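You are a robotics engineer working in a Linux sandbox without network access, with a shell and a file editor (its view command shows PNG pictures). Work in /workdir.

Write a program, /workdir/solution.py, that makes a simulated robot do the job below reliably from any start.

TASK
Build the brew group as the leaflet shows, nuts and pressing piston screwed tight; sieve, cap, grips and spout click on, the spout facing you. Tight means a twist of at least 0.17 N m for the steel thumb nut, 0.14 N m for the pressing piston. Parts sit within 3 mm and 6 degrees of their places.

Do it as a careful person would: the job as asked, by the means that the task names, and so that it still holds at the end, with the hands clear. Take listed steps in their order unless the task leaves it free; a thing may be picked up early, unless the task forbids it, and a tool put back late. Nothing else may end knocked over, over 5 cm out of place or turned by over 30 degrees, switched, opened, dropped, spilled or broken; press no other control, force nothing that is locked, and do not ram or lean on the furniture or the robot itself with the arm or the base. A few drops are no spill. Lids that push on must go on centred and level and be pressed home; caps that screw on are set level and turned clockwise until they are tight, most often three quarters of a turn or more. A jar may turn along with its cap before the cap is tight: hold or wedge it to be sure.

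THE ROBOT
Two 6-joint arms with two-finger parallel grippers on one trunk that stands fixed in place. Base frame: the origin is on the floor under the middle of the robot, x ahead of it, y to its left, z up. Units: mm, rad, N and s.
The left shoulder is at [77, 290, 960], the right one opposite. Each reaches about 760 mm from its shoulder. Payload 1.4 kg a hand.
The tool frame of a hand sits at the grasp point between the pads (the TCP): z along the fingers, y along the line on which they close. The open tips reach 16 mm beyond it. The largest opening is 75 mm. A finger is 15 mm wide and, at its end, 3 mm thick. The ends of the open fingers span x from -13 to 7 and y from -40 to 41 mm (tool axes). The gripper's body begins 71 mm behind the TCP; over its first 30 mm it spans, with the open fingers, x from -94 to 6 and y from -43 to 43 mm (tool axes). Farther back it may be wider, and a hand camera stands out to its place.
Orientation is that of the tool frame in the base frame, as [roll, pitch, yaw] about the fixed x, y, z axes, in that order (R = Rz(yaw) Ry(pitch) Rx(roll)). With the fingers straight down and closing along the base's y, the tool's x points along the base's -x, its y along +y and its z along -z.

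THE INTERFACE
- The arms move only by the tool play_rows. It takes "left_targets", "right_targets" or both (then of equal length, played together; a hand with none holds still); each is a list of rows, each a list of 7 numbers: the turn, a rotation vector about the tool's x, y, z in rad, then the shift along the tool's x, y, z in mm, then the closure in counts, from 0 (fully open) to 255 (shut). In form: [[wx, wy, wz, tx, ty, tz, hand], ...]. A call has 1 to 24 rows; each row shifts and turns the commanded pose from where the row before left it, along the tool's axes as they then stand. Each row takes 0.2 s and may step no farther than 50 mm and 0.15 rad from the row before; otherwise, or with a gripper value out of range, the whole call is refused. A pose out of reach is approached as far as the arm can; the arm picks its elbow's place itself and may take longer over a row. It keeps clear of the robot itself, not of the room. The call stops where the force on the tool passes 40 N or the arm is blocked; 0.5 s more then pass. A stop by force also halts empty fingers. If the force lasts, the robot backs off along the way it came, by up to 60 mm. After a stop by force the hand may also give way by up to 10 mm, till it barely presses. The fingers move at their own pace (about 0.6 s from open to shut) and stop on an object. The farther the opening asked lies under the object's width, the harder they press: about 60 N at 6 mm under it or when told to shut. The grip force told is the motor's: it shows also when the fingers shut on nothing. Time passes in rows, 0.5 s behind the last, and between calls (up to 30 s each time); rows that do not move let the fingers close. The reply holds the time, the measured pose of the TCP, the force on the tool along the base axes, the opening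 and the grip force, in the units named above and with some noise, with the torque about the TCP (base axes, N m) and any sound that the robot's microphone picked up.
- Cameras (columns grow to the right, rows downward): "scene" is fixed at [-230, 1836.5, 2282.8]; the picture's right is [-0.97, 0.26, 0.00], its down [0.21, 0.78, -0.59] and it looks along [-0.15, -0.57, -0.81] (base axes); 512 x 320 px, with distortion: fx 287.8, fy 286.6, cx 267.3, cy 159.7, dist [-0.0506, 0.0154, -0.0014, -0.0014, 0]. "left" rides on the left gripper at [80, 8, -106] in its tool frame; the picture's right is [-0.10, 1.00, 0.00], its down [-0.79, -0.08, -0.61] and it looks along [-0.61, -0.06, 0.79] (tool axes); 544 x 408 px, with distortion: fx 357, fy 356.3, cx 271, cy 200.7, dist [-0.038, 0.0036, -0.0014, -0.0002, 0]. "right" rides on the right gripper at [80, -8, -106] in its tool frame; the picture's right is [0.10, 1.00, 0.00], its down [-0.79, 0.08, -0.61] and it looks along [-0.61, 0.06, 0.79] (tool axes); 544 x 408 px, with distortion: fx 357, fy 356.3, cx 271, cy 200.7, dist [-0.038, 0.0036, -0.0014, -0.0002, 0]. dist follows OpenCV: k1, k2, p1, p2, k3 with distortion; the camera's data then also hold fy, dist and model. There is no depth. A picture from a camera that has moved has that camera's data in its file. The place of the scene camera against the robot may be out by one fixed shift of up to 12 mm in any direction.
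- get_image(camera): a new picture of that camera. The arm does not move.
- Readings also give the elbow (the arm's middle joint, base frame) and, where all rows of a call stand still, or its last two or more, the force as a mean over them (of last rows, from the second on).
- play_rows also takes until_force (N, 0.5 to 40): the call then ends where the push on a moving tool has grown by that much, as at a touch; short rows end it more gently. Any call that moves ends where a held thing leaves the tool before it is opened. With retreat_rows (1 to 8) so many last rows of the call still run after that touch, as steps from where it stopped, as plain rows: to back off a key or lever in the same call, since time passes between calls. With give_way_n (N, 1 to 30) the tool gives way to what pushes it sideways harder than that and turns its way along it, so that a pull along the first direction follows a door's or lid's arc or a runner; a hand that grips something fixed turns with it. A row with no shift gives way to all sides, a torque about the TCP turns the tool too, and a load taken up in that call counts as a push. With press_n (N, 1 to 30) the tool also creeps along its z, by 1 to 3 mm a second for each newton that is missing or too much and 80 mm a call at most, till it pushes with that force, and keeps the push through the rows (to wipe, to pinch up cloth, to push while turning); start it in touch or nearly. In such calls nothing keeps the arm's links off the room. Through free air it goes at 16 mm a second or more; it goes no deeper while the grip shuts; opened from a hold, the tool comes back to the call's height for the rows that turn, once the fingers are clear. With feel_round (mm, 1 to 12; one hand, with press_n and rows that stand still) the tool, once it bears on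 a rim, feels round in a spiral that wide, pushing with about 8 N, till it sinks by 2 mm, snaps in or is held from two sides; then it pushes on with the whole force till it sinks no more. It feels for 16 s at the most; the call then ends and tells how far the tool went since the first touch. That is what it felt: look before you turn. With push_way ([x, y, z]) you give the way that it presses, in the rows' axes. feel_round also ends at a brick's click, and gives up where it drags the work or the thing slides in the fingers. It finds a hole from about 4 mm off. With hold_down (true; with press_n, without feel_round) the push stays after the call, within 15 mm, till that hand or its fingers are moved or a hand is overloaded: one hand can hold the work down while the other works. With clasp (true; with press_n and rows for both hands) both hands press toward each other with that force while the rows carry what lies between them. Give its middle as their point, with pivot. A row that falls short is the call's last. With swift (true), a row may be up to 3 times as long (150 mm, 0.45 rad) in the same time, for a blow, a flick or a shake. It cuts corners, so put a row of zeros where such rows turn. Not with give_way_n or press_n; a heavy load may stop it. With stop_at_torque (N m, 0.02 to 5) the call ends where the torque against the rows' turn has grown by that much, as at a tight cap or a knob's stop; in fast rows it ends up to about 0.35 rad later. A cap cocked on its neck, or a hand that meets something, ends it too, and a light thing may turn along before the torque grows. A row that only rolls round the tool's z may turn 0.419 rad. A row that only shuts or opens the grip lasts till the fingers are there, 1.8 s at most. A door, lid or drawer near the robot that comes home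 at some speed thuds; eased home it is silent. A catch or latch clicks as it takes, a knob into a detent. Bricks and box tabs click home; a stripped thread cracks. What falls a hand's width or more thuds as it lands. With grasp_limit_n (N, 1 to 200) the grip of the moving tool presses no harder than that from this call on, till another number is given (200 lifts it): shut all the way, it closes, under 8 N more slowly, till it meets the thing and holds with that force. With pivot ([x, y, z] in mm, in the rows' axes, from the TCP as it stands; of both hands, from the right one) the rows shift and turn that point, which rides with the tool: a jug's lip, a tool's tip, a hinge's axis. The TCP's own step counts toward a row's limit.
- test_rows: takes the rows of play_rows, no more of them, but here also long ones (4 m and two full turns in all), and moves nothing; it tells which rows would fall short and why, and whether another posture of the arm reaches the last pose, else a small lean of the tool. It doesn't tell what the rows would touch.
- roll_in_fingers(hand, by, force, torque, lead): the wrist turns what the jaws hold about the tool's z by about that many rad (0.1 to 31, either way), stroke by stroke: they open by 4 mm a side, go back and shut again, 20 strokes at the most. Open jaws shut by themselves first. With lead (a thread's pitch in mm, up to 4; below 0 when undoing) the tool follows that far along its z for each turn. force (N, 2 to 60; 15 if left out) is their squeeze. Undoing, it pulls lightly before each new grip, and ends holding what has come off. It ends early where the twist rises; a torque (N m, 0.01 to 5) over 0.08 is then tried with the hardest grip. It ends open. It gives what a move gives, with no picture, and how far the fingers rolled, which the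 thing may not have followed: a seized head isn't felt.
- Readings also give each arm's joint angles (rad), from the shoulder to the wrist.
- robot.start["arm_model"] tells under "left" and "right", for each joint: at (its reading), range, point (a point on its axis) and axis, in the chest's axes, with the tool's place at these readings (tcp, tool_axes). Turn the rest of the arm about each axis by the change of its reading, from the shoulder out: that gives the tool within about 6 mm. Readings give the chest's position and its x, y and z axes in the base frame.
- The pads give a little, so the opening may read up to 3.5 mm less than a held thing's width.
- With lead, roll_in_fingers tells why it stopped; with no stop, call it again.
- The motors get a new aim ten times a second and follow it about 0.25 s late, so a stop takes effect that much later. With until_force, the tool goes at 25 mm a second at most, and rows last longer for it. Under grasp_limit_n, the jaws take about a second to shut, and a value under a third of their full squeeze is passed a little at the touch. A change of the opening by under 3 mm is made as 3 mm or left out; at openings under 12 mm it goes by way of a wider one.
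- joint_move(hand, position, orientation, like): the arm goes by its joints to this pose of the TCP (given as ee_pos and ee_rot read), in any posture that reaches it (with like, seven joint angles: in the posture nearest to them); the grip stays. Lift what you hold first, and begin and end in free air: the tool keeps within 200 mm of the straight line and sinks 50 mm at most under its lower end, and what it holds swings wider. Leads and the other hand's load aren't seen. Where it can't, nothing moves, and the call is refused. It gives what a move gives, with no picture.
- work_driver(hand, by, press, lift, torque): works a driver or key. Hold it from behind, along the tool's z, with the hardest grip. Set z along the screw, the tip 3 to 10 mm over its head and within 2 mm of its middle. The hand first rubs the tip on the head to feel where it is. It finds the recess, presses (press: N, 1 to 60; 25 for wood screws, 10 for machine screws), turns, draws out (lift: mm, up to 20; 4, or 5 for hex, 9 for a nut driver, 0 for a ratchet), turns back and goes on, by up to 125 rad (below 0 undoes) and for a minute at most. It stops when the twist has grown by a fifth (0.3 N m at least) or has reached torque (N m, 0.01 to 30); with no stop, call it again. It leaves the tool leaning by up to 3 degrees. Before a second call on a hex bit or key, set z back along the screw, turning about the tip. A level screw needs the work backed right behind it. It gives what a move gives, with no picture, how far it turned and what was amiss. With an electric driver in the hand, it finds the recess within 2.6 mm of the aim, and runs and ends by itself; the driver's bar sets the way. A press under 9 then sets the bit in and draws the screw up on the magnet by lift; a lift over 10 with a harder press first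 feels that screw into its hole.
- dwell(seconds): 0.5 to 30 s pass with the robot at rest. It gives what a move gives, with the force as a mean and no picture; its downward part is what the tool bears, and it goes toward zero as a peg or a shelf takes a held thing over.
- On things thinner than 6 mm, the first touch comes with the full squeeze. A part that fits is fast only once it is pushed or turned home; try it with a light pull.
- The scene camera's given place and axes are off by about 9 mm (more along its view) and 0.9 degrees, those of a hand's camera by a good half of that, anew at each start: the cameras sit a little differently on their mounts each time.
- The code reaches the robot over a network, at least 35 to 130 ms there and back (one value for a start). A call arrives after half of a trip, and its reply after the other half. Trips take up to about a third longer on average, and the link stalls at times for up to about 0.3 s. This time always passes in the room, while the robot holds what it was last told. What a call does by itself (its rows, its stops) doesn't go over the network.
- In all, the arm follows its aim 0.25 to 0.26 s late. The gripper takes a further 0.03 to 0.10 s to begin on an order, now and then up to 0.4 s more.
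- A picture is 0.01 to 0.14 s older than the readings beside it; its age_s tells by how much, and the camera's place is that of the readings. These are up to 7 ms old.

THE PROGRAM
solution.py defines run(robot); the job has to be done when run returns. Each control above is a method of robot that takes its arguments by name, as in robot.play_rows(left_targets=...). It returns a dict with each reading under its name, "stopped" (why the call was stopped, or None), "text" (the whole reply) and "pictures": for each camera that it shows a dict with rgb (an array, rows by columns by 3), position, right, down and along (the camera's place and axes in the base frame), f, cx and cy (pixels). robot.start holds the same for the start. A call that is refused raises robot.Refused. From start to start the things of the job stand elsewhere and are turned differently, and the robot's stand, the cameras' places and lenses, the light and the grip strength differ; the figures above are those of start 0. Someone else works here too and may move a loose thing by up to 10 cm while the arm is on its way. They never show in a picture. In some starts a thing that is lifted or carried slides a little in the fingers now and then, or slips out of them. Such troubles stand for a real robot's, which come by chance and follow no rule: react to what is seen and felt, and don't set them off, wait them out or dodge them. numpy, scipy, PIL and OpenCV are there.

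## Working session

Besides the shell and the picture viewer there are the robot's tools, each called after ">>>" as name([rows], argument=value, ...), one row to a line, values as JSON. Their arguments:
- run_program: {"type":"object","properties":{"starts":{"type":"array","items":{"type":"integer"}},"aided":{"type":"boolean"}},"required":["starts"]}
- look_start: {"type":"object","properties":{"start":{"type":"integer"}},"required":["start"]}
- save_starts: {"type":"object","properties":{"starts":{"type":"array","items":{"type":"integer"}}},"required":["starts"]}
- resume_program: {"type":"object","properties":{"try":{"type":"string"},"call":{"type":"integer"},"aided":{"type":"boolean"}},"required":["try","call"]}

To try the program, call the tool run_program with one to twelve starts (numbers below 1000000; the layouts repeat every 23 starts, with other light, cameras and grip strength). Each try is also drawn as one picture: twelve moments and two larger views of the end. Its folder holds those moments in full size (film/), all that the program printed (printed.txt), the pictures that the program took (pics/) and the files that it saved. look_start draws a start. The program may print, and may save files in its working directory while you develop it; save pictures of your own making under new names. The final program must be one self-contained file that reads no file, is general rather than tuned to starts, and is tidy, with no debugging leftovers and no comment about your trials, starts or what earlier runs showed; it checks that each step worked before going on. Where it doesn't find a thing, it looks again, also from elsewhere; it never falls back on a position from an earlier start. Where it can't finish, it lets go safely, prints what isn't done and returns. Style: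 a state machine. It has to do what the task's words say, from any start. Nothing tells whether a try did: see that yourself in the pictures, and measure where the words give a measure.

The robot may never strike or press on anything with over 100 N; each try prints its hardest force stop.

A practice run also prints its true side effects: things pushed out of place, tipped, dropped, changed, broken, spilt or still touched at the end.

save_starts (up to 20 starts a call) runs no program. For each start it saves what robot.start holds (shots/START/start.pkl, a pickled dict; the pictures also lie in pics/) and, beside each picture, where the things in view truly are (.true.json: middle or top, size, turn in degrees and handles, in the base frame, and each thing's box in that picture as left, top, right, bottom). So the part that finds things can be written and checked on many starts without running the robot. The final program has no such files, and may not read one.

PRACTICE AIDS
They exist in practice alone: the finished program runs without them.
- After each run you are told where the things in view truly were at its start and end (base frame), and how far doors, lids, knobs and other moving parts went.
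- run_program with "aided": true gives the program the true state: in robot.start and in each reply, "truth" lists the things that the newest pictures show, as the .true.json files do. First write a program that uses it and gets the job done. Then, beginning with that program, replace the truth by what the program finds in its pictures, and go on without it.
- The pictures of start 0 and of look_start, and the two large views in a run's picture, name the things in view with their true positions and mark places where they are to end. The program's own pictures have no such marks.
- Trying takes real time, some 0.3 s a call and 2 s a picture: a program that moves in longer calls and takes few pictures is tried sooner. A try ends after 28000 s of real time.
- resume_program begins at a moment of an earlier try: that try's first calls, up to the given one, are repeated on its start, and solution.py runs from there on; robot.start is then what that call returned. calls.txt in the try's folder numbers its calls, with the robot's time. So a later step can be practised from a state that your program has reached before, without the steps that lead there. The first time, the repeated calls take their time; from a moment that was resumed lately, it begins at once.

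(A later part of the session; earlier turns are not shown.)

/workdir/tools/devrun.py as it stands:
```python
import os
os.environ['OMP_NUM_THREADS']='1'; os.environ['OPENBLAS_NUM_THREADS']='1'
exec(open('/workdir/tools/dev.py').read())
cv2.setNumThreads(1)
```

```bash
cd /workdir; ls; wc -l src/*; cat solution.py; cat resume.txt 2>/dev/null
```

```text
exp
fitm
pics
resume.txt
runs
shots
solution.py
src
start0
tools
   102 src/a_base.py
   220 src/b_solid.py
    50 src/c1_gripper.py
   151 src/c2_parts.py
    36 src/c3_steps.py
   216 src/d_vision.py
    77 src/e_kinematics.py
   299 src/f_arm.py
    60 src/g_bench.py
   203 src/h_eyes.py
   272 src/i_find.py
   136 src/j_space.py
   260 src/k_grasp.py
    52 src/l_drag.py
    50 src/l_screw.py
   570 src/m_worker.py
   228 src/n_job.py
    81 src/z_dev.py
  3063 total
exec(open('/workdir/tools/devrun.py').read())
def run(robot):
    DEV.limit=6600
    dev_run(robot)
021_start12 312
```

```bash
cd /workdir; cat src/m_worker*
```

```text
# ---------------------------------------------------------------- skills: moving, looking, taking and fitting

SURVEY = {  # x, y, z, heading, pitch, lean
    "left": ((270, 540, 970, -40, 5, -5), (310, 480, 940, -20, 10, -15), (410, 550, 940, -50, 15, 5),
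             (470, 370, 940, 90, 10, 0), (500, 410, 1000, -40, 15, 10), (440, 330, 940, -40, 15, -10),
             (310, 310, 940, -40, 15, -15), (500, 120, 940, -30, 15, -15), (400, 20, 940, -70, 15, 0)),
    "right": ((300, -440, 940, 50, 5, 10), (370, -420, 940, 30, 10, 15), (490, -370, 940, 90, -30, 0),
              (520, -280, 970, 30, 15, 0), (420, -240, 940, -40, 10, 0), (310, -260, 940, 30, 15, 15),
              (420, -280, 940, 50, 15, 10), (450, -120, 940, 90, 5, 0), (360, 50, 940, 40, 15, 15))}
CLOSE_UPS = ((0, -85, -75, 60), (0, -85, 75, 25), (0, 85, 75, 50), (0, 85, -75, 30), (1, -85, 95, 45))  # board, x, y, elevation
IN_FINGERS = sigmas((1.0, 0.2, 1.0), (1.0, 3.0, 1.0))
SLID = sigmas((5, 0, 5), (0, 20, 0))
PLAY = sigmas(0.15, 0.2)


class Worker:
    def __init__(self, robot):
        self.body = Body(robot)
        self.arms = list(self.body.arms.values())
        self.bench, self.base, self.built = None, None, {}
        self.drag_force = 4.0

    # -- moving

    def space(self, arm, but=None):
        other = self.body.other(arm)
        return Space(arm, self.bench, but, [other.balls(other.q)])

    def travel(self, arm, goal, width=None):
        """Takes an arm to a posture on a free way; the other arm makes room if it has to."""
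        other = self.body.other(arm)
        if self.space(arm).clearance(goal) < min(Space(arm, self.bench).clearance(goal), 5):
            self.park(other)
        change = width is not None and abs(width - arm.width) > 3
        early = change and self.space(arm).clearance(arm.q, width) > 8
        arm.width = width if early else arm.width
        way = self.space(arm).path(goal, patient=self.parked(other))
        if way is None and not self.parked(other):
            if not np.allclose(goal, parking(arm)):
                self.park(other)
            way = self.space(arm).path(goal)
        if way is None:
            raise Trouble("no free way for the %s arm" % arm.hand)
        done = self.body.follow(arm, way, 30 if len(way) > 1 else 40, width if early else None)
        if not done or (abs(offset(arm.pose_at(goal), arm.tool)) > sigmas(16, 4)).any():
            raise Trouble("the %s arm was held up" % arm.hand)
        if change and not early:
            self.body.grip(arm, width)

    def parked(self, arm):
        return abs(arm.q - parking(arm)).max() < 0.1

    def park(self, arm):
        if not self.parked(arm):
            self.travel(arm, parking(arm))

    # -- looking

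    def survey(self):
        """Pictures of the whole bench from well above it; each time from somewhat other places."""
        shots = []
        for arm in self.arms:
            for k, (*place, heading, pitch, lean) in enumerate(SURVEY[arm.hand]):
                elsewhere = standing(*RANDOM.normal(0, [20, 20, 0, 0.15]) * bool(self.bench))
                goal = arm.joints_for(hand_pose(place, heading * DEG, pitch * DEG, lean * DEG) @ elsewhere).clip(*JOINT_RANGE)
                if not self.bench:
                    self.body.follow(arm, [goal], width={0: 75, 1: 45, 2: 14}.get(k))
                elif self.space(arm).clearance(goal) > 12:
                    self.travel(arm, goal, 14)
                shots.append(self.body.look(arm))
            self.park(arm) if self.bench else self.body.follow(arm, [parking(arm)])
        return shots

    def adjust(self, shots, sightings):
        calibrate(self.arms, [sighting for sighting in sightings if sighting.count > 20])
        for shot in shots:
            shot.locate()

    def register(self, shots, boards, spread, reaches):
        """Fits the arms' errors and the places of the boards and the base to the edges in some pictures."""
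        things, landmarks = self.bench.things if self.bench else [], boards + [self.base] * bool(self.base)
        sightings = [Sighting(shot, landmark, things, spread, reaches) for shot in shots for landmark in landmarks]
        self.adjust(shots, [sighting for sighting in sightings if sighting.support > 0.35])
        self.bench = Bench(boards, *colour_plan(shots, "table"), things)

    def take_stock(self, steps):
        """Calibrates the cameras and the arms on the boards and the base, and finds the parts."""
        self.bench = self.base = None
        for arm in self.arms:
            self.body.rest(arm)
            self.body.follow(arm, [parking(arm)])
        shots = self.survey()
        for arm in self.arms:
            own = [shot for shot in shots if shot.arm is arm]
            fit_mount(arm, own[:2] + own[4::2])
            arm.tint = table_tint([shot.picture for shot in own])
        self.adjust(shots, [])
        boards = rough_boards(shots)
        for reach in (50, 25, 10):
            self.adjust(shots, [Sighting(shot, board, [], sigmas(8, 3), (reach, reach), ColourPicture(shot, ["wood"], ["table"]))
                                for shot in shots for board in boards])
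        self.register(shots, boards, sigmas(8, 3), (5, 4, 3, 2))
        self.base = Thing("base", self.find_base(shots))
        self.bench.things = [self.base]
        self.register(shots, boards, sigmas(8, 3), (4, 3, 2, 1.5))
        self.register(shots, boards, sigmas(8, 3), (3, 2, 1.5, 1.5))
        self.find_parts(shots, steps)
        shots += self.close_ups()
        self.register(shots, boards, sigmas(5, 0.5), (8, 6, 4, 3, 2))
        self.register(shots, boards, sigmas(8, 3), (3, 2, 1.5, 1.5))
        for thing in self.find_parts(shots, steps):
            self.bench.things.append(thing)
            if not self.inspect(thing):
                self.bench.things.remove(thing)

    def close_ups(self):
        """Pictures of the boards from as low as the arms work."""
        shots = []
        for k, arm in enumerate(self.arms):
            for across, x, y, elevation in CLOSE_UPS:
                board = self.bench.boards[k - across]
                with contextlib.suppress(Trouble):
                    spot = apply(board.T, [(x, SIDE[arm.hand] * y, 20)])
                    shots.append(self.view_of(board, 210, [arm], shots[-1:], elevation, spot))
            self.park(arm)
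        return shots

    def search(self, steps):
        """Finds the boards and the loose parts anew."""
        shots = self.survey()
        for board in self.bench.boards:
            starts = board.T, fit_by_colour(board.kind, board.T, shots)
            board.T = max((fit_thing(board.kind, T, shots, self.bench.things, LYING_FLAT) for T in starts), key=first)[1]
        self.bench = Bench(self.bench.boards, *colour_plan(shots, "table"), self.bench.things)
        self.find_parts(shots, steps)

    def find_base(self, shots, near=np.zeros(3), within=2000):
        score, T = Search(self.bench, shots, self.loose).find("base", near, within)
        if score < 0.3:
            raise Trouble("the base was not found")
        options = T, T @ turn(Z, np.pi)
        if self.base:
            return max(options, key=lambda option: option[:3, 0] @ self.base.T[:3, 0])
        return max(options, key=lambda option: label_contrast(option, shots))

    @property
    def loose(self):
        return [thing for thing in self.bench.things if thing is not self.base and thing not in self.built]

    def find_parts(self, shots, steps):
        """Finds the parts for some steps anew. Gives those that were known before and are not found again."""
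        earlier, self.bench.things = self.loose, [self.base, *self.built]
        search, lost = Search(self.bench, shots, self.bench.things), []
        queue = [(kind, False) for kind in sorted((step.kind for step in steps), key=list(PAINT).index)]
        for kind, deferred in queue:
            known = next((thing for thing in earlier if thing.kind == kind and thing not in lost
                          and all(np.linalg.norm(thing.middle - other.middle) > 12 for other in self.loose)), None)
            score, T = search.find(kind, hint=known and known.T)
            stayed = known and score > 0.28 and np.linalg.norm(Thing(kind, T).middle - known.middle) < 20
            if not (stayed or deferred) and 0.28 < score < 0.5:  # it may be another part, so those are found first
                queue.append((kind, True))
            elif stayed or score > (FOUND if known else 0.28):
                self.bench.things.append(Thing(kind, T))
                search.add(self.bench.things[-1])
            elif known:
                lost.append(known)
            trace_thing(kind, score, T)
        return lost

    def view_of(self, thing, distance, arms, shots=(), elevation=55, points=None):
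        """A picture of a thing, or of some points at it, from another side than the given ones."""
        return self.body.look(self.aim_at(thing, distance, arms, [shot.camera for shot in shots], elevation, points))

    def aim_at(self, thing, distance, arms, cameras, elevation, points=None):
        """Takes the best placed of the arms to a good view, and gives that arm."""
        points = apply(thing.T, probes(thing.kind)) if points is None else points
        screens = [other.shown() for other in self.bench.things if other is not thing and np.linalg.norm(other.middle - thing.middle) < 220]
        options = []
        for arm in arms:
            other = self.body.other(arm)
            hand = [Shown(solid, [Link(other.tool @ T)]) for solid, T in other.shapes()] if len(arms) == 1 else []
            space = self.space(arm) if hand else Space(arm, self.bench)
            cost, goal = space.viewpoint(points, distance, cameras, elevation, screens + hand)
            options.append((cost + 0.25 * self.parked(arm) + np.linalg.norm(SHOULDERS[arm.hand] - thing.middle) / 2000, arm, goal))
        _, arm, goal = min(options, key=first)
        if goal is None:
            raise Trouble("no view of the " + thing.kind)
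        if len(arms) > 1 and np.linalg.norm(self.body.other(arm).tool[:3, 3] - thing.middle) < 250:
            self.park(self.body.other(arm))
        self.travel(arm, goal, WIDEST)
        return arm

    def inspect(self, thing):
        """Takes a close look at a loose part from two sides, or more if it is unclear or not where it was."""
        shots, others = [], [other for other in self.bench.things if other is not thing]
        for extra, enough in ((0, None), (0, FOUND), (120, FOUND), (0, 0.36), (120, 0.33), (0, 0.3)):
            shots = shots[-3:] + [self.view_of(thing, 160 + 1.2 * thing.solid.radius + extra, self.arms, shots[-2:])]
            if enough:
                score, T = Search(self.bench, shots, others).find(thing.kind, thing.middle, 60 if len(shots) == 2 else 160, thing.T)
                trace_thing(thing.kind, score, T, shots)
                if score > 0.3:
                    moved = np.linalg.norm(apply(T, thing.solid.middle) - thing.middle)
                    thing.T = T
                    if score > enough and moved < (30 if score > FOUND else 5):
                        return True
        return False

    def move_build(self, T):
        for thing in [*self.built, self.base]:
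            thing.T = T @ inv(self.base.T) @ thing.T

    def measure(self, shots, holder=None, free=None):
        """Fits the build, the hands and a held part to pictures that were all taken as things now stand.

        Gives the likeness of each thing, and for each arm the change from its own reckoning to the fit.
        """
        stand = Link(self.base.T, sigmas((0.7, 0.7, 0.02), (0.01, 0.01, 0.4)))
        tools = {arm: Link(arm.tool, sigmas(0.6, 0.1)) for arm in self.arms}
        items = {self.base: Shown(self.base.solid, [stand])}
        for thing in self.built:
            spread = sigmas(2, 4) if thing is free else PLAY
            items[thing] = Shown(thing.solid, [stand, Link(inv(stand.T) @ thing.T, spread)])
        if holder:
            free = holder.held
            items[free] = Shown(free.solid, [tools[holder], Link(PAD, IN_FINGERS), Link(inv(PAD) @ holder.in_hand)])
        views = []
        for shot in shots:
            other = self.body.other(shot.arm)
            hand = [Shown(solid, [tools[other], Link(T)], 0) for solid, T in other.shapes()]
            views.append(shot.view([*items.values(), *hand], tools[shot.arm]))
        fit(views, (7, 5, 4, 3, 2, 1.5), 300)
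        if free and fit_anew(free.kind, items[free], shots, views, SLID if holder else sigmas((2, 2, 6), 7)):
            fit(views, (3, 2, 1.5), 300)
        for thing, item in items.items():
            thing.T = chained(item.links)
        if holder:
            holder.in_hand = chained(items[free].links[1:])
        trace_views(views, items[free or self.base])
        return ({thing: mean_likeness(thing.kind, item, shots, views) for thing, item in items.items()},
                {arm: tools[arm].T @ inv(arm.tool) for arm in self.arms})

    # -- the base

    def look_at_base(self):
        shots, riders = [], [Thing(thing.kind, inv(self.base.T) @ thing.T) for thing in self.built]
        for _ in range(3):
            shots.append(self.view_of(self.base, 290, [arm for arm in self.arms if not arm.held], shots))
            score, T = refit_base(self.base.T, shots, self.loose, riders)
            if score < FOUND and len(shots) > 1:
                score, T = refit_base(self.find_base(shots, self.base.middle, 200), shots, self.loose, riders)
            trace_thing("base", score, T)
            if score > FOUND:
                return self.move_build(T)
        raise Trouble("the base was not found")

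    def drag_base(self, goal):
        """Takes the base by a rod, bears half its weight and slides it some way toward its goal."""
        taken = (self.bench.ground(PLAN) > TABLE) | (self.bench.room == 0) & (PLAN[..., 0] > self.bench.near_edge + 20)
        for thing in self.loose:
            taken[cells_of(thing.cloud)] = True
        room, options = depth_in(~taken) - depth_in(taken), []
        for side in (1, -1):
            way = pulls(self.base.T, goal, side, room)
            for part in (way, way[:1]):
                if found := rod_grasp(self.arms, self.bench, self.base, side, part):
                    options.append((base_error(part[-1][1], goal, room) + found[0], side, part, *found[1:]))
                    break
        if not options:
            raise Trouble("no hold on the base")
        _, side, way, arm, tool = min(options, key=first)
        self.park(self.body.other(arm))
        self.travel(arm, arm.joints_for(tool @ shift(z=-LIFT)), 36)
        self.body.line(arm, tool)
        self.body.grip(arm, 0)
        for pull, _ in way if 4 < arm.width < 10 else ():
            self.move_build(dragged(self.base.T, side, self.haul(arm, pull)))
        self.body.rest(arm)
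        self.body.line(arm, arm.tool @ shift(z=-LIFT), width=36)

    def haul(self, arm, pull):
< truncated lines 281-318 >
...k(arm, thing)
        trace('  take', thing.kind, arm.hand, score, miss)
        if score < 0.25 or np.linalg.norm(miss) > 8:
            return False
        tool = pose(miss) @ move.pick
        body.line(arm, shift(z=16) @ tool)
        if np.linalg.norm((arm.tool - tool)[:2, 3]) > (move.opening - move.grasp.width) / 5:
            body.correct(arm, shift(z=14) @ tool)
        if not self.close_on(thing, move, tool):
            return False
        body.line(arm, shift(z=LIFT) @ arm.tool)
        thing.T = arm.tool @ arm.in_hand
        return True

    def close_on(self, thing, move, tool):
        """Comes down on a part from just above and shuts the fingers. Tells whether they hold it as planned."""
        arm, body = move.arm, self.body
        sunk = self.space(arm).sunk(shift(z=-0.5) @ tool, move.opening)
        body.line(arm, shift(z=sunk + 0.5) @ tool, 5)
        for attempt in range(3):
            error = body.settle(arm, shift(z=sunk + 1.3 * attempt) @ tool, PAD[:3, 3], within=1.4, tries=3)
            if thing.kind == "piston ring":  # the inner finger comes to rest on the ring's peg
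                body.push(arm, PAD[:3, 3], Z, 3)
            slip = offset(arm.tool, tool)
            body.grip(arm, 0, SQUEEZE.get(thing.kind, 200))
            excess = arm.width - move.grasp.width
            trace('  shut', arm.width, move.grasp.width, error, slip * [1, 1, 1, 57, 57, 57])
            if -5.5 < excess < 1.8:
                arm.held, arm.in_hand = thing, nudge(np.eye(4), slip * [1, 0, 1, 0, 1, 0]) @ inv(move.grasp.T)
                return True
            if excess < 0 or attempt == 2:
                break
            body.grip(arm, move.opening)
        self.let_go(arm, move.opening)
        return False

    def let_go(self, arm, width, up=LIFT):
        self.body.rest(arm)
        if arm.held:
            arm.held.T, arm.held = arm.tool @ arm.in_hand, None
        self.body.line(arm, shift(z=up) @ arm.tool, 10, width)

    def put_down(self, move):
        arm, thing = move.arm, move.arm.held
        self.park(self.body.other(arm))
        tool = move.goal @ move.grasp.T
        cloud = apply(tool @ arm.in_hand, thing.solid.extremes)
        tool = shift(z=(self.bench.ground(cloud) - cloud[:, 2]).max()) @ tool
        self.travel(arm, arm.joints_for(shift(z=LIFT) @ tool))
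        self.body.line(arm, shift(z=-3.5) @ tool, 7)
        self.let_go(arm, min(move.grasp.width + 16, WIDEST))

    # -- fitting

    def off_seat(self, thing, seat):
        """The twist from a seat to a built part, leaving out the turns that make no difference."""
        twists = offset(seat, thing.T @ symmetries(thing.kind, 360))
        return twists[np.linalg.norm(twists[:, 3:], axis=1).argmin()]

    def seat_of(self, step):
        """Where a step's part belongs, given how the part that takes it stands."""
        seat = self.base.T @ step.seat
        for host, earlier in self.built.items():
            if host.kind == HOSTS.get(step.kind):
                due, mouth_ = self.base.T @ earlier.seat, apply(seat, step.depth * Z)
                seat = pose((apply(nudge(due, self.off_seat(host, due)) @ inv(due), mouth_) - mouth_) * [0.8, 0.8, 1]) @ seat
        return seat

    def present(self, arm, step, spin, earlier):
        """Holds the part over its seat and looks at both with both cameras. Gives the seat as the arm reckons it."""
        thing, other, cloud = arm.held, self.body.other(arm), arm.held.solid.cloud
        foot = cloud[cloud[:, 2] < 12]
        foot, seat = foot[::len(foot) // 30 + 1], None
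        for attempt in range(4):
            tool = self.seat_of(step) @ shift(z=step.depth + 7) @ spin @ inv(arm.in_hand)
            if leeway(arm.joints_for(tool), 0.46) < 0.02:
                raise Trouble("the %s sits too far askew in the fingers" % thing.kind)
            if np.linalg.norm((tool - arm.tool)[:3, 3]) > 20:
                self.travel(arm, arm.joints_for(pose(10 * Z + self.seat_of(step)[:3, 2] * [16, 16, 4]) @ tool))
            elif self.space(arm).clearance(arm.joints_for(tool)) < Space(arm, self.bench).clearance(arm.joints_for(tool)) - 10:
                self.park(other)
            self.body.line(arm, tool, 6)
            thing.T = arm.tool @ arm.in_hand
            own = self.body.look(arm)
            if seat is not None and not self.parked(other):
                side = self.body.look(other)
            else:
                side = self.view_of(thing, 185 + thing.solid.radius / 2, [other], [own, *earlier], 25, apply(thing.T, np.r_[foot, foot - 7 * Z]))
            earlier[:] = [side]
            before, stand = arm.in_hand, self.base.T
            scores, changes = self.measure([own, side], arm)
            trace('  scores', np.array(list(scores.values())), 'hand', offset(before, arm.in_hand) * [1, 1, 1, 57, 57, 57],
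                  'shift', [apply(changes[a], thing.middle) - thing.middle for a in self.arms], true_in(self.base, thing))
            if scores.pop(thing) < 0.25 - 0.04 * attempt or max(scores.values()) < 0.2:
                seat, arm.in_hand = None, before
                self.move_build(stand)
                continue
            seat = inv(changes[arm]) @ self.seat_of(step) @ spin
            if np.linalg.norm(offset(seat, arm.tool @ arm.in_hand)[3:6 if thing.kind in NOT_ROUND else 5]) < step.askew * max(attempt, 1):
                break
        if seat is None:
            raise Trouble("the %s is not seen over its seat" % thing.kind)
        return seat

    def short_of(self, arm, seat):
        """How far the held part still is from its seat; without end if it is beside it."""
        twist = offset(seat, arm.tool @ arm.in_hand)
        return twist[2] if np.linalg.norm(twist[:2]) < 4 else np.inf

    def enter(self, arm, entry, depth):
        """Pecks with the held part round the mouth of its seat until it goes in so deep. Tells whether it did."""
        body, axis, point = self.body, entry[:3, 2], arm.in_hand[:3, 3]
        span = min(arm.held.solid.radius, 40) if arm.held.kind in NOT_ROUND else 12

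        def height():
            return offset(entry, arm.tool @ arm.in_hand)[2]

        stir = 1.5
        for attempt in range(5):
            if self.short_of(arm, entry) < -depth:
                break
            spot = entry @ pose(RANDOM.normal(0, 0.25 * attempt ** 0.5, 3) * [1, 1, 0])
            error = body.settle(arm, spot @ inv(arm.in_hand), point, axis, 0.5, (1.5, 12), 7, span)
            trace('  over', error, offset(entry, spot)[:2], offset(entry, arm.tool @ arm.in_hand) * [1, 1, 1, 57, 57, 57])
            body.advance(arm, spot @ inv(arm.in_hand), point, axis, 5.5 if axis[2] > 0.5 else 3)
            trace('  peck', offset(entry, arm.tool @ arm.in_hand) * [1, 1, 1, 57, 57, 57])
            if height() > -depth:
                landed = apply(arm.tool, point)
                body.push(arm, point, axis, 4 if axis[2] > 0.5 else 5.5, stir)
                trace('  stir', offset(entry, arm.tool @ arm.in_hand) * [1, 1, 1, 57, 57, 57], stir)
                stir *= np.interp(np.linalg.norm(apply(arm.tool, point) - landed), (0.5, 4), (1.25, 0.75))
        return self.short_of(arm, entry) < -depth

    def insert(self, arm, step, seat):
        """Works the held part into its seat. Tells whether it went in."""
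        body, axis, point = self.body, seat[:3, 2], arm.in_hand[:3, 3]
        if step.kind == "piston ring":  # it goes on as far as the finger in it lets it, and drops from there
            return self.enter(arm, seat @ shift(z=step.depth), min(apply(inv(arm.in_hand), TIP * Z)[2], 3.3) - 2)
        if not self.enter(arm, seat @ shift(z=step.depth), 1.2 if step.press else 2.7):
            if not step.press or self.short_of(arm, seat) > step.depth + 1.5:
                return False
        if self.short_of(arm, seat) > step.proud + 5 and not step.press:
            body.line(arm, seat @ shift(z=step.proud - 3) @ inv(arm.in_hand), 6)
            trace('  slid', offset(seat, arm.tool @ arm.in_hand) * [1, 1, 1, 57, 57, 57])
        for force, stir in ((0.5 * step.press, 1.5), (step.press, 0), (1.4 * step.press, 2)) if step.press else ((4, 1), (9, 2.5), (20, 3)):
            if body.snapped if step.press else self.short_of(arm, seat) < step.proud + (1.5 if force < 10 else 3):
                return True
            body.push(arm, point, axis, force, stir)
            trace('  push', force, stir, offset(seat, arm.tool @ arm.in_hand) * [1, 1, 1, 57, 57, 57])
        return self.short_of(arm, seat) < (step.depth - 2.5 if step.press else step.proud + 6) or bool(step.press and body.snapped)

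    def unhand(self, arm, thing, width):
        """Lets go of a built part, with the fingers as wide as there is room for."""
        space, widths = self.space(arm, thing), width + 2 * np.array([9, 6, LET_GO])
        arm.held = None
        self.let_go(arm, next((w for w in widths if tightness(space, arm.tool, 22 * Z, w) > 3), widths[-1]), 22)

    def tamp(self, ring):
        """Pushes the high side of a piston ring that hangs askew down to the top of the piston, with the fingers shut."""
        body, outward = self.body, -unit(ring.T[2, 2] * ring.T[:3, 2] * [1, 1, 0])
        spot = apply(self.seat_of(self.built[ring]), 19 * Z) + 15 * outward
        choices = np.array([[hand_pose(spot, heading * DEG, pitch * DEG) @ shift(z=-TIP)]
                            for heading in range(-180, 180, 15) for pitch in (-10, 0, 10, 20)])
        (tool,), arm = handiest(self.arms, self.bench, ring, choices, 0, 0.5 * abs(choices[:, 0, :3, 1] @ outward))
        self.travel(arm, arm.joints_for(shift(z=24) @ tool), 0)
        body.line(arm, shift(z=4) @ tool, 7)
        error = body.settle(arm, shift(z=-3) @ tool, TIP * Z, Z, 1.0, (3.5, 14), 4)
        body.advance(arm, shift(z=-3) @ tool, TIP * Z, Z, 10)
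        trace('  tamp', arm.hand, error, outward, tool[:3, 0], tool[:3, 2], apply(arm.tool, TIP * Z) - spot)
        self.let_go(arm, 0, 30)

    def swivel(self, spout, angle):
        """Turns the spout, and the plunger with it, by an angle."""
        body, spot = self.body, apply(spout.T, 8 * Z)
        choices = np.array([[hand_pose(spot, yaw_of(spout.T) + heading * DEG + turned, pitch * DEG) @ shift(z=-TIP) for turned in (0, angle)]
                            for heading in (65, 90, 115, -90) for pitch in (-10, 0, 10, 20, 30)])
        (start, end), arm = handiest(self.arms, self.bench, spout, choices, 34, 0)
        self.travel(arm, arm.joints_for(shift(z=24) @ start), 34)
        body.line(arm, start, 7)
        body.settle(arm, start, PAD[:3, 3], within=1.0, tries=4)
        body.grip(arm, 0, 12)
        body.line(arm, end @ inv(start) @ arm.tool, 5)
        body.settle(arm, end, PAD[:3, 3], within=0.8, short=(-3, 3), tries=3, span=30)
        trace('  swivel', arm.hand, arm.width, offset(end, arm.tool) * [1, 1, 1, 57, 57, 57])
        self.let_go(arm, 34, 24)

    def withdraw(self, arm, step, seat):
        self.body.line(arm, seat @ shift(z=step.depth + 12) @ inv(arm.in_hand), 8)

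    def misfit(self, thing, shots):
        """A built part's likeness in pictures, and the twist by which it is off its seat."""
        scores, _ = self.measure(shots, free=thing)
        twist = self.off_seat(thing, self.seat_of(self.built[thing]))
        trace('  misfit', thing.kind, scores[thing], twist * [1, 1, 1, 57, 57, 57], true_in(self.base, thing))
        return scores[thing], twist

    def fresh_views(self, thing):
        """A picture of a built part with each hand, from other places than where they are."""
        for arm in self.arms:
            self.aim_at(thing, 190 + thing.solid.radius, [arm], [hand.tool @ hand.mount for hand in self.arms], 35)
        return [self.body.look(arm) for arm in self.arms if not self.parked(arm)]

    # -- screwing

    def run_on(self, arm):
        """Turns a part that has just been set on its thread as far as the hand can, so that the thread takes."""
        thing, sweep = arm.held, [arm.tool]
        thing.T, arm.held = arm.tool @ arm.in_hand, None
        space, onward = self.space(arm, thing), pose(thing.middle) @ turn(Z, -15 * DEG) @ pose(-thing.middle)
        while len(sweep) < 10:
            q = arm.joints_for(onward @ sweep[-1])
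            if leeway(q) < 0.03 or space.clearance(q) < 0:
                break
            sweep.append(onward @ sweep[-1])
        self.body.play(arm, turning(arm, sweep, 5), swift=True)
        trace('  run on', len(sweep), 'lag', (arm.aim - arm.at_ease) * 1000, 'off', offset(sweep[-1], arm.tool) * [1, 1, 1, 57, 57, 57])

    def screw(self, thing, step):
        """Turns a part down its thread with a light grip that slips in the end, then tightens it. Tells whether it is tight."""
        seat, width, body = self.seat_of(step), HOLDS[thing.kind][0][2], self.body
        arm, sweep = widest_sweep(self.arms, self.bench, thing, seat)
        if arm is None:
            raise Trouble("no hand can turn the " + thing.kind)
        self.park(body.other(arm))
        self.travel(arm, arm.joints_for(shift(z=24) @ sweep[0]), width + SCREW_PLAY)
        body.line(arm, sweep[0], 7)
        body.settle(arm, sweep[0], PAD[:3, 3], within=1.5, short=(-1.5, 2.5), tries=2)
        tight = False
        for stroke in range(8):
            body.play(arm, [width + SCREW_PLAY, *swinging_back(arm, sweep), 0] if stroke else [0], swift=True, grasp_limit_n=15)
            if abs(arm.width - width) > 4:
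                break
            free = body.play(arm, turning(arm, sweep, 4), swift=True, stop_at_torque=0.2)
            trace('  stroke', free, 'off', offset(sweep[-1], arm.tool) * [1, 1, 1, 57, 57, 57], arm.width, body.reading[arm.hand + "_ft_torque"])
            stiff = not free or abs(body.reading[arm.hand + "_ft_torque"][2]) > 0.1
            if DEV.peek: self.misfit(thing, [body.look(arm)]); trace(true_of(thing.kind, thing.middle))
            body.rest(arm)
            if (stiff or stroke == 7) and (tight := self.tighten(arm, sweep, width, step.torque)):
                break
        self.let_go(arm, width + SCREW_PLAY, 20)
        return tight

    def tighten(self, arm, sweep, width, torque):
        """Takes a part hard and twists it with well over a torque. Tells whether it held out against that."""
        self.body.play(arm, [width + SCREW_PLAY, *swinging_back(arm, sweep, 2), 0], swift=True, grasp_limit_n=200)
        for _ in range(2 if abs(arm.width - width) < 4 else 0):
            before, lag = arm.q[5], arm.resistance(arm.q)[1][5]
            twisting = jacobian(arm.hand, arm.q)[5] * -1000 * (torque + 0.2) / STIFFNESS - lag * np.eye(6)[5]
            self.body.play(arm, [arm.at_ease + share * twisting for share in (0.5, 1, 1, 1)])
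            trace('  tighten', (arm.q[5] - before) * 1000, (arm.aim - arm.at_ease) * 1000, self.body.reading[arm.hand + "_ft_torque"], arm.width)
            if before - arm.q[5] < 0.012:
                return True
        return False
```

```bash
cd /workdir; cat src/n_job*
```

```text
# ---------------------------------------------------------------- the job, as a state machine

SQUEEZE = {"piston ring": 12}
PATIENCE = 16  # how often a state may be entered for one step


class Job:
    """Each state is a method that gives the name of the next one."""

    def __init__(self, robot):
        self.worker, self.steps, self.state = Worker(robot), list(STEPS), "survey"
        self.thing, self.move, self.seat, self.side_views = None, None, None, []
        self.visits, self.faults = collections.Counter(), []

    def run(self):
        while self.state:
            trace_state(self)
            self.visits[self.state] += 1
            try:
                self.state = getattr(self, self.state)() if self.visits[self.state] <= PATIENCE else "finish"
            except (Trouble, self.worker.body.robot.Refused) as trouble:
                print("Trouble: %s." % trouble)
                self.state = "survey" if self.state == "survey" else "recover"

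    def survey(self):
        self.worker.take_stock(self.steps)
        return "choose"

    def search(self):
        if self.visits["search"] > 5:
            return "finish"
        self.worker.search(self.steps)
        return "choose"

    def stand(self, step):
        """Where the base is to stand for a step: near the robot, but at first with room for the pin in front of it."""
        bench = self.worker.bench
        ahead = 464 if step.kind in ("ejector piston", "locking pin") else np.clip(bench.near_edge + 42, 366, 385)
        middle = np.mean([board.T[1, 3] for board in bench.boards])
        return standing(ahead, middle - np.clip(middle, -15, 15), TABLE, -np.pi / 2)

    def base_is_placed(self):
        stand = self.stand(self.steps[0])
        leeway = [30, 24, 12 * DEG] if stand[0, 3] > 400 else [16, 11, 3.5 * DEG]
        return (abs(offset(stand, self.worker.base.T)[[0, 1, 5]]) < leeway).all()

    def handling(self, thing):
        step = next(step for step in self.steps[:1] + STEPS if step.kind == thing.kind)
        seat = self.stand(step) @ step.seat if self.state == "clear_way" else self.worker.seat_of(step)
        return Handling(self.worker.arms, self.worker.bench, thing, step, seat)

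    def lane(self, points):
        """How far points are from the way of the base to its last stand."""
        corners = [T[:2, 3] for T in (self.worker.base.T, self.stand(self.steps[0]), self.stand(self.steps[-1]))]
        line = np.linspace(corners[:2], corners[1:], 8).reshape(-1, 2)
        return np.linalg.norm(points[..., None, :2] - line, axis=-1).min(-1)

    def clear_way(self):
        worker = self.worker
        for thing in worker.loose:
            cloud = thing.cloud
            if (self.lane(cloud) < np.where(worker.bench.ground(cloud) > TABLE, 0, 145)).any():
                if not worker.inspect(thing):
                    continue
                allowed = self.lane(PLAN) > 190 + thing.solid.radius
                if move := self.handling(thing).detour(allowed):
                    if worker.take(thing, move):
                        worker.put_down(move)
                    return "clear_way"
        return "place_base"

    def place_base(self):
        self.worker.look_at_base()
        if self.base_is_placed():
            return "choose"
        self.worker.drag_base(self.stand(self.steps[0]))
        return "place_base"

    def choose(self):
        if not self.steps:
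            return "face"
        if len(self.worker.built) < 3 and not self.base_is_placed():
            return "clear_way"
        parts = [thing for thing in self.worker.loose if thing.kind == self.steps[0].kind]
        if not parts:
            return "search"
        self.thing = min(parts, key=lambda thing: np.linalg.norm(thing.middle - self.worker.base.middle))
        return "fetch"

    def fetch(self):
        worker, thing = self.worker, self.thing
        racked = any(np.linalg.norm((T - thing.T)[:3, 3]) < 5 for T in worker.bench.racked(thing.kind))
        if (self.visits["fetch"] > 1 or not racked) and not worker.inspect(thing):
            return "search"
        self.move, direct = self.handling(thing).next_move()
        trace_move(self.move, direct)
        if self.move is None:
            raise Trouble("the %s cannot be picked up" % thing.kind)
        if not worker.take(thing, self.move):
            return "fetch"
        if direct:
            self.side_views, worker.body.snapped = [], False
            return "present"
        worker.put_down(self.move)
        return "fetch"

    def present(self):
        self.seat = self.worker.present(self.move.arm, self.steps[0], self.move.goal, self.side_views)
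        return "insert"

    def insert(self):
        worker, step, arm = self.worker, self.steps[0], self.move.arm
        if worker.insert(arm, step, self.seat):
            return "release"
        worker.withdraw(arm, step, self.seat)
        return "present" if self.visits["insert"] % 3 else "recover"

    def release(self):
        worker, step, arm = self.worker, self.steps[0], self.move.arm
        height = worker.short_of(arm, self.seat) if step.torque else 0
        worker.built[self.thing] = step
        if step.torque:
            worker.run_on(arm)
        worker.unhand(arm, self.thing, self.move.grasp.width)
        self.thing.T = worker.seat_of(step) @ shift(z=height) @ self.move.goal
        return "check"

    def check(self):
        """Looks at the part just placed; from elsewhere too, if it does not seem to sit right."""
        worker, step, thing = self.worker, self.steps[0], self.thing
        due = thing.T
        for elsewhere in (thing.kind == "piston ring", True):
            thing.T = due
            shots = worker.fresh_views(thing) if elsewhere else [worker.body.look(arm) for arm in worker.arms]
            score, twist = worker.misfit(thing, shots)
            low = twist[2] < 2.2 + (step.proud if step.torque else 0)
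            tilt = np.linalg.norm(twist[3:5 if thing.kind == "spout" else 6])
            if score > 0.25 and low and np.linalg.norm(twist[:2]) < 2.5 and tilt < 5 * DEG:
                if step.press and not worker.body.snapped:
                    return "regrip" if self.visits["regrip"] < 3 else self.put_up_with("has not clicked")
                return "screw" if step.torque else "face" if thing.kind == "spout" else "done"
            if thing.kind == "piston ring" and score > 0.35 and tilt > 9 * DEG:
                break
        if score > 0.3:
            remedy = "tamp" if thing.kind == "piston ring" else "regrip"
            return remedy if self.visits[remedy] < 4 else self.put_up_with("does not sit right")
        del worker.built[thing]
        return "search"

    def tamp(self):
        self.worker.tamp(self.thing)
        self.thing.T = self.worker.seat_of(self.steps[0])
        return "check"

    def face(self):
        """The spout swivels at a touch: sees that it faces the robot, once it is on and again at the end."""
        worker = self.worker
        spout = next(thing for thing in worker.built if thing.kind == "spout")
        score, twist = worker.misfit(spout, worker.fresh_views(spout))
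        if score < FOUND or abs(twist[5]) > 3 * DEG:
            if self.visits["face"] < 6:
                if score > FOUND:
                    worker.swivel(spout, -twist[5].clip(-1, 1))
                return "face"
            self.faults += ["The spout is not seen to face the robot."] * (not self.steps)
        return "done" if self.steps else "finish"

    def regrip(self):
        """Takes a part again that is in its seat but not home."""
        worker, arm, thing = self.worker, self.move.arm, self.thing
        hold = self.move._replace(grasp=self.move.grasp._replace(T=inv(arm.in_hand)), opening=self.move.grasp.width + 2 * LET_GO)
        tool = thing.T @ hold.grasp.T
        if leeway(arm.joints_for(tool)) < 0.04 or abs(tool[2, 1]) > 0.14:
            tool = pose(apply(tool, PAD[:3, 3]), (self.seat @ hold.grasp.T)[:3, :3]) @ inv(PAD)
        worker.travel(arm, arm.joints_for(shift(z=22) @ tool), hold.opening)
        if not worker.close_on(thing, hold, tool):
            return "check"
        del worker.built[thing]
        return "insert"

    def screw(self):
        worker, step = self.worker, self.steps[0]
        tight = worker.screw(self.thing, step)
        score, twist = worker.misfit(self.thing, [worker.body.look(arm) for arm in worker.arms if not worker.parked(arm)])
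        if score < 0.25 or np.linalg.norm(twist[:2]) > 4:
            return "check"
        if tight and twist[2] < 2.5:
            return "done"
        return "screw" if self.visits["screw"] < 10 else self.put_up_with("is not tight")

    def put_up_with(self, fault):
        self.faults.append("The %s %s." % (self.thing.kind, fault))
        return "done"

    def done(self):
        self.steps.pop(0)
        self.thing, self.seat = None, None
        self.visits.clear()
        return "choose"

    def recover(self):
        """Frees both hands, and finds the base again."""
        worker = self.worker
        for arm in worker.arms:
            worker.body.rest(arm)
            if arm.held and self.seat is not None and worker.short_of(arm, self.seat) < self.steps[0].depth + 5:
                worker.withdraw(arm, self.steps[0], self.seat)
            elif not arm.held and arm.closure == 255:
                worker.let_go(arm, arm.width + 10, 25)
        worker.look_at_base()
        for arm in worker.arms:
            if arm.held:
                arm.held.T = arm.tool @ arm.in_hand
                worker.put_down(self.handling(arm.held).to_bench() or self.handling(arm.held).anyhow())
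        return "check" if self.thing in worker.built else "choose"

    def finish(self):
        """Lays down what is still held, takes the hands clear and tells what is not done."""
        worker = self.worker
        for arm in 2 * worker.arms if worker.bench else ():
            with contextlib.suppress(Trouble, worker.body.robot.Refused):
                if arm.held:
                    worker.put_down(self.handling(arm.held).anyhow())
                worker.park(arm)
        self.faults += ["The %s is not fitted." % step.kind for step in self.steps]
        print("\n".join(self.faults) or "The brew group is built.")
```

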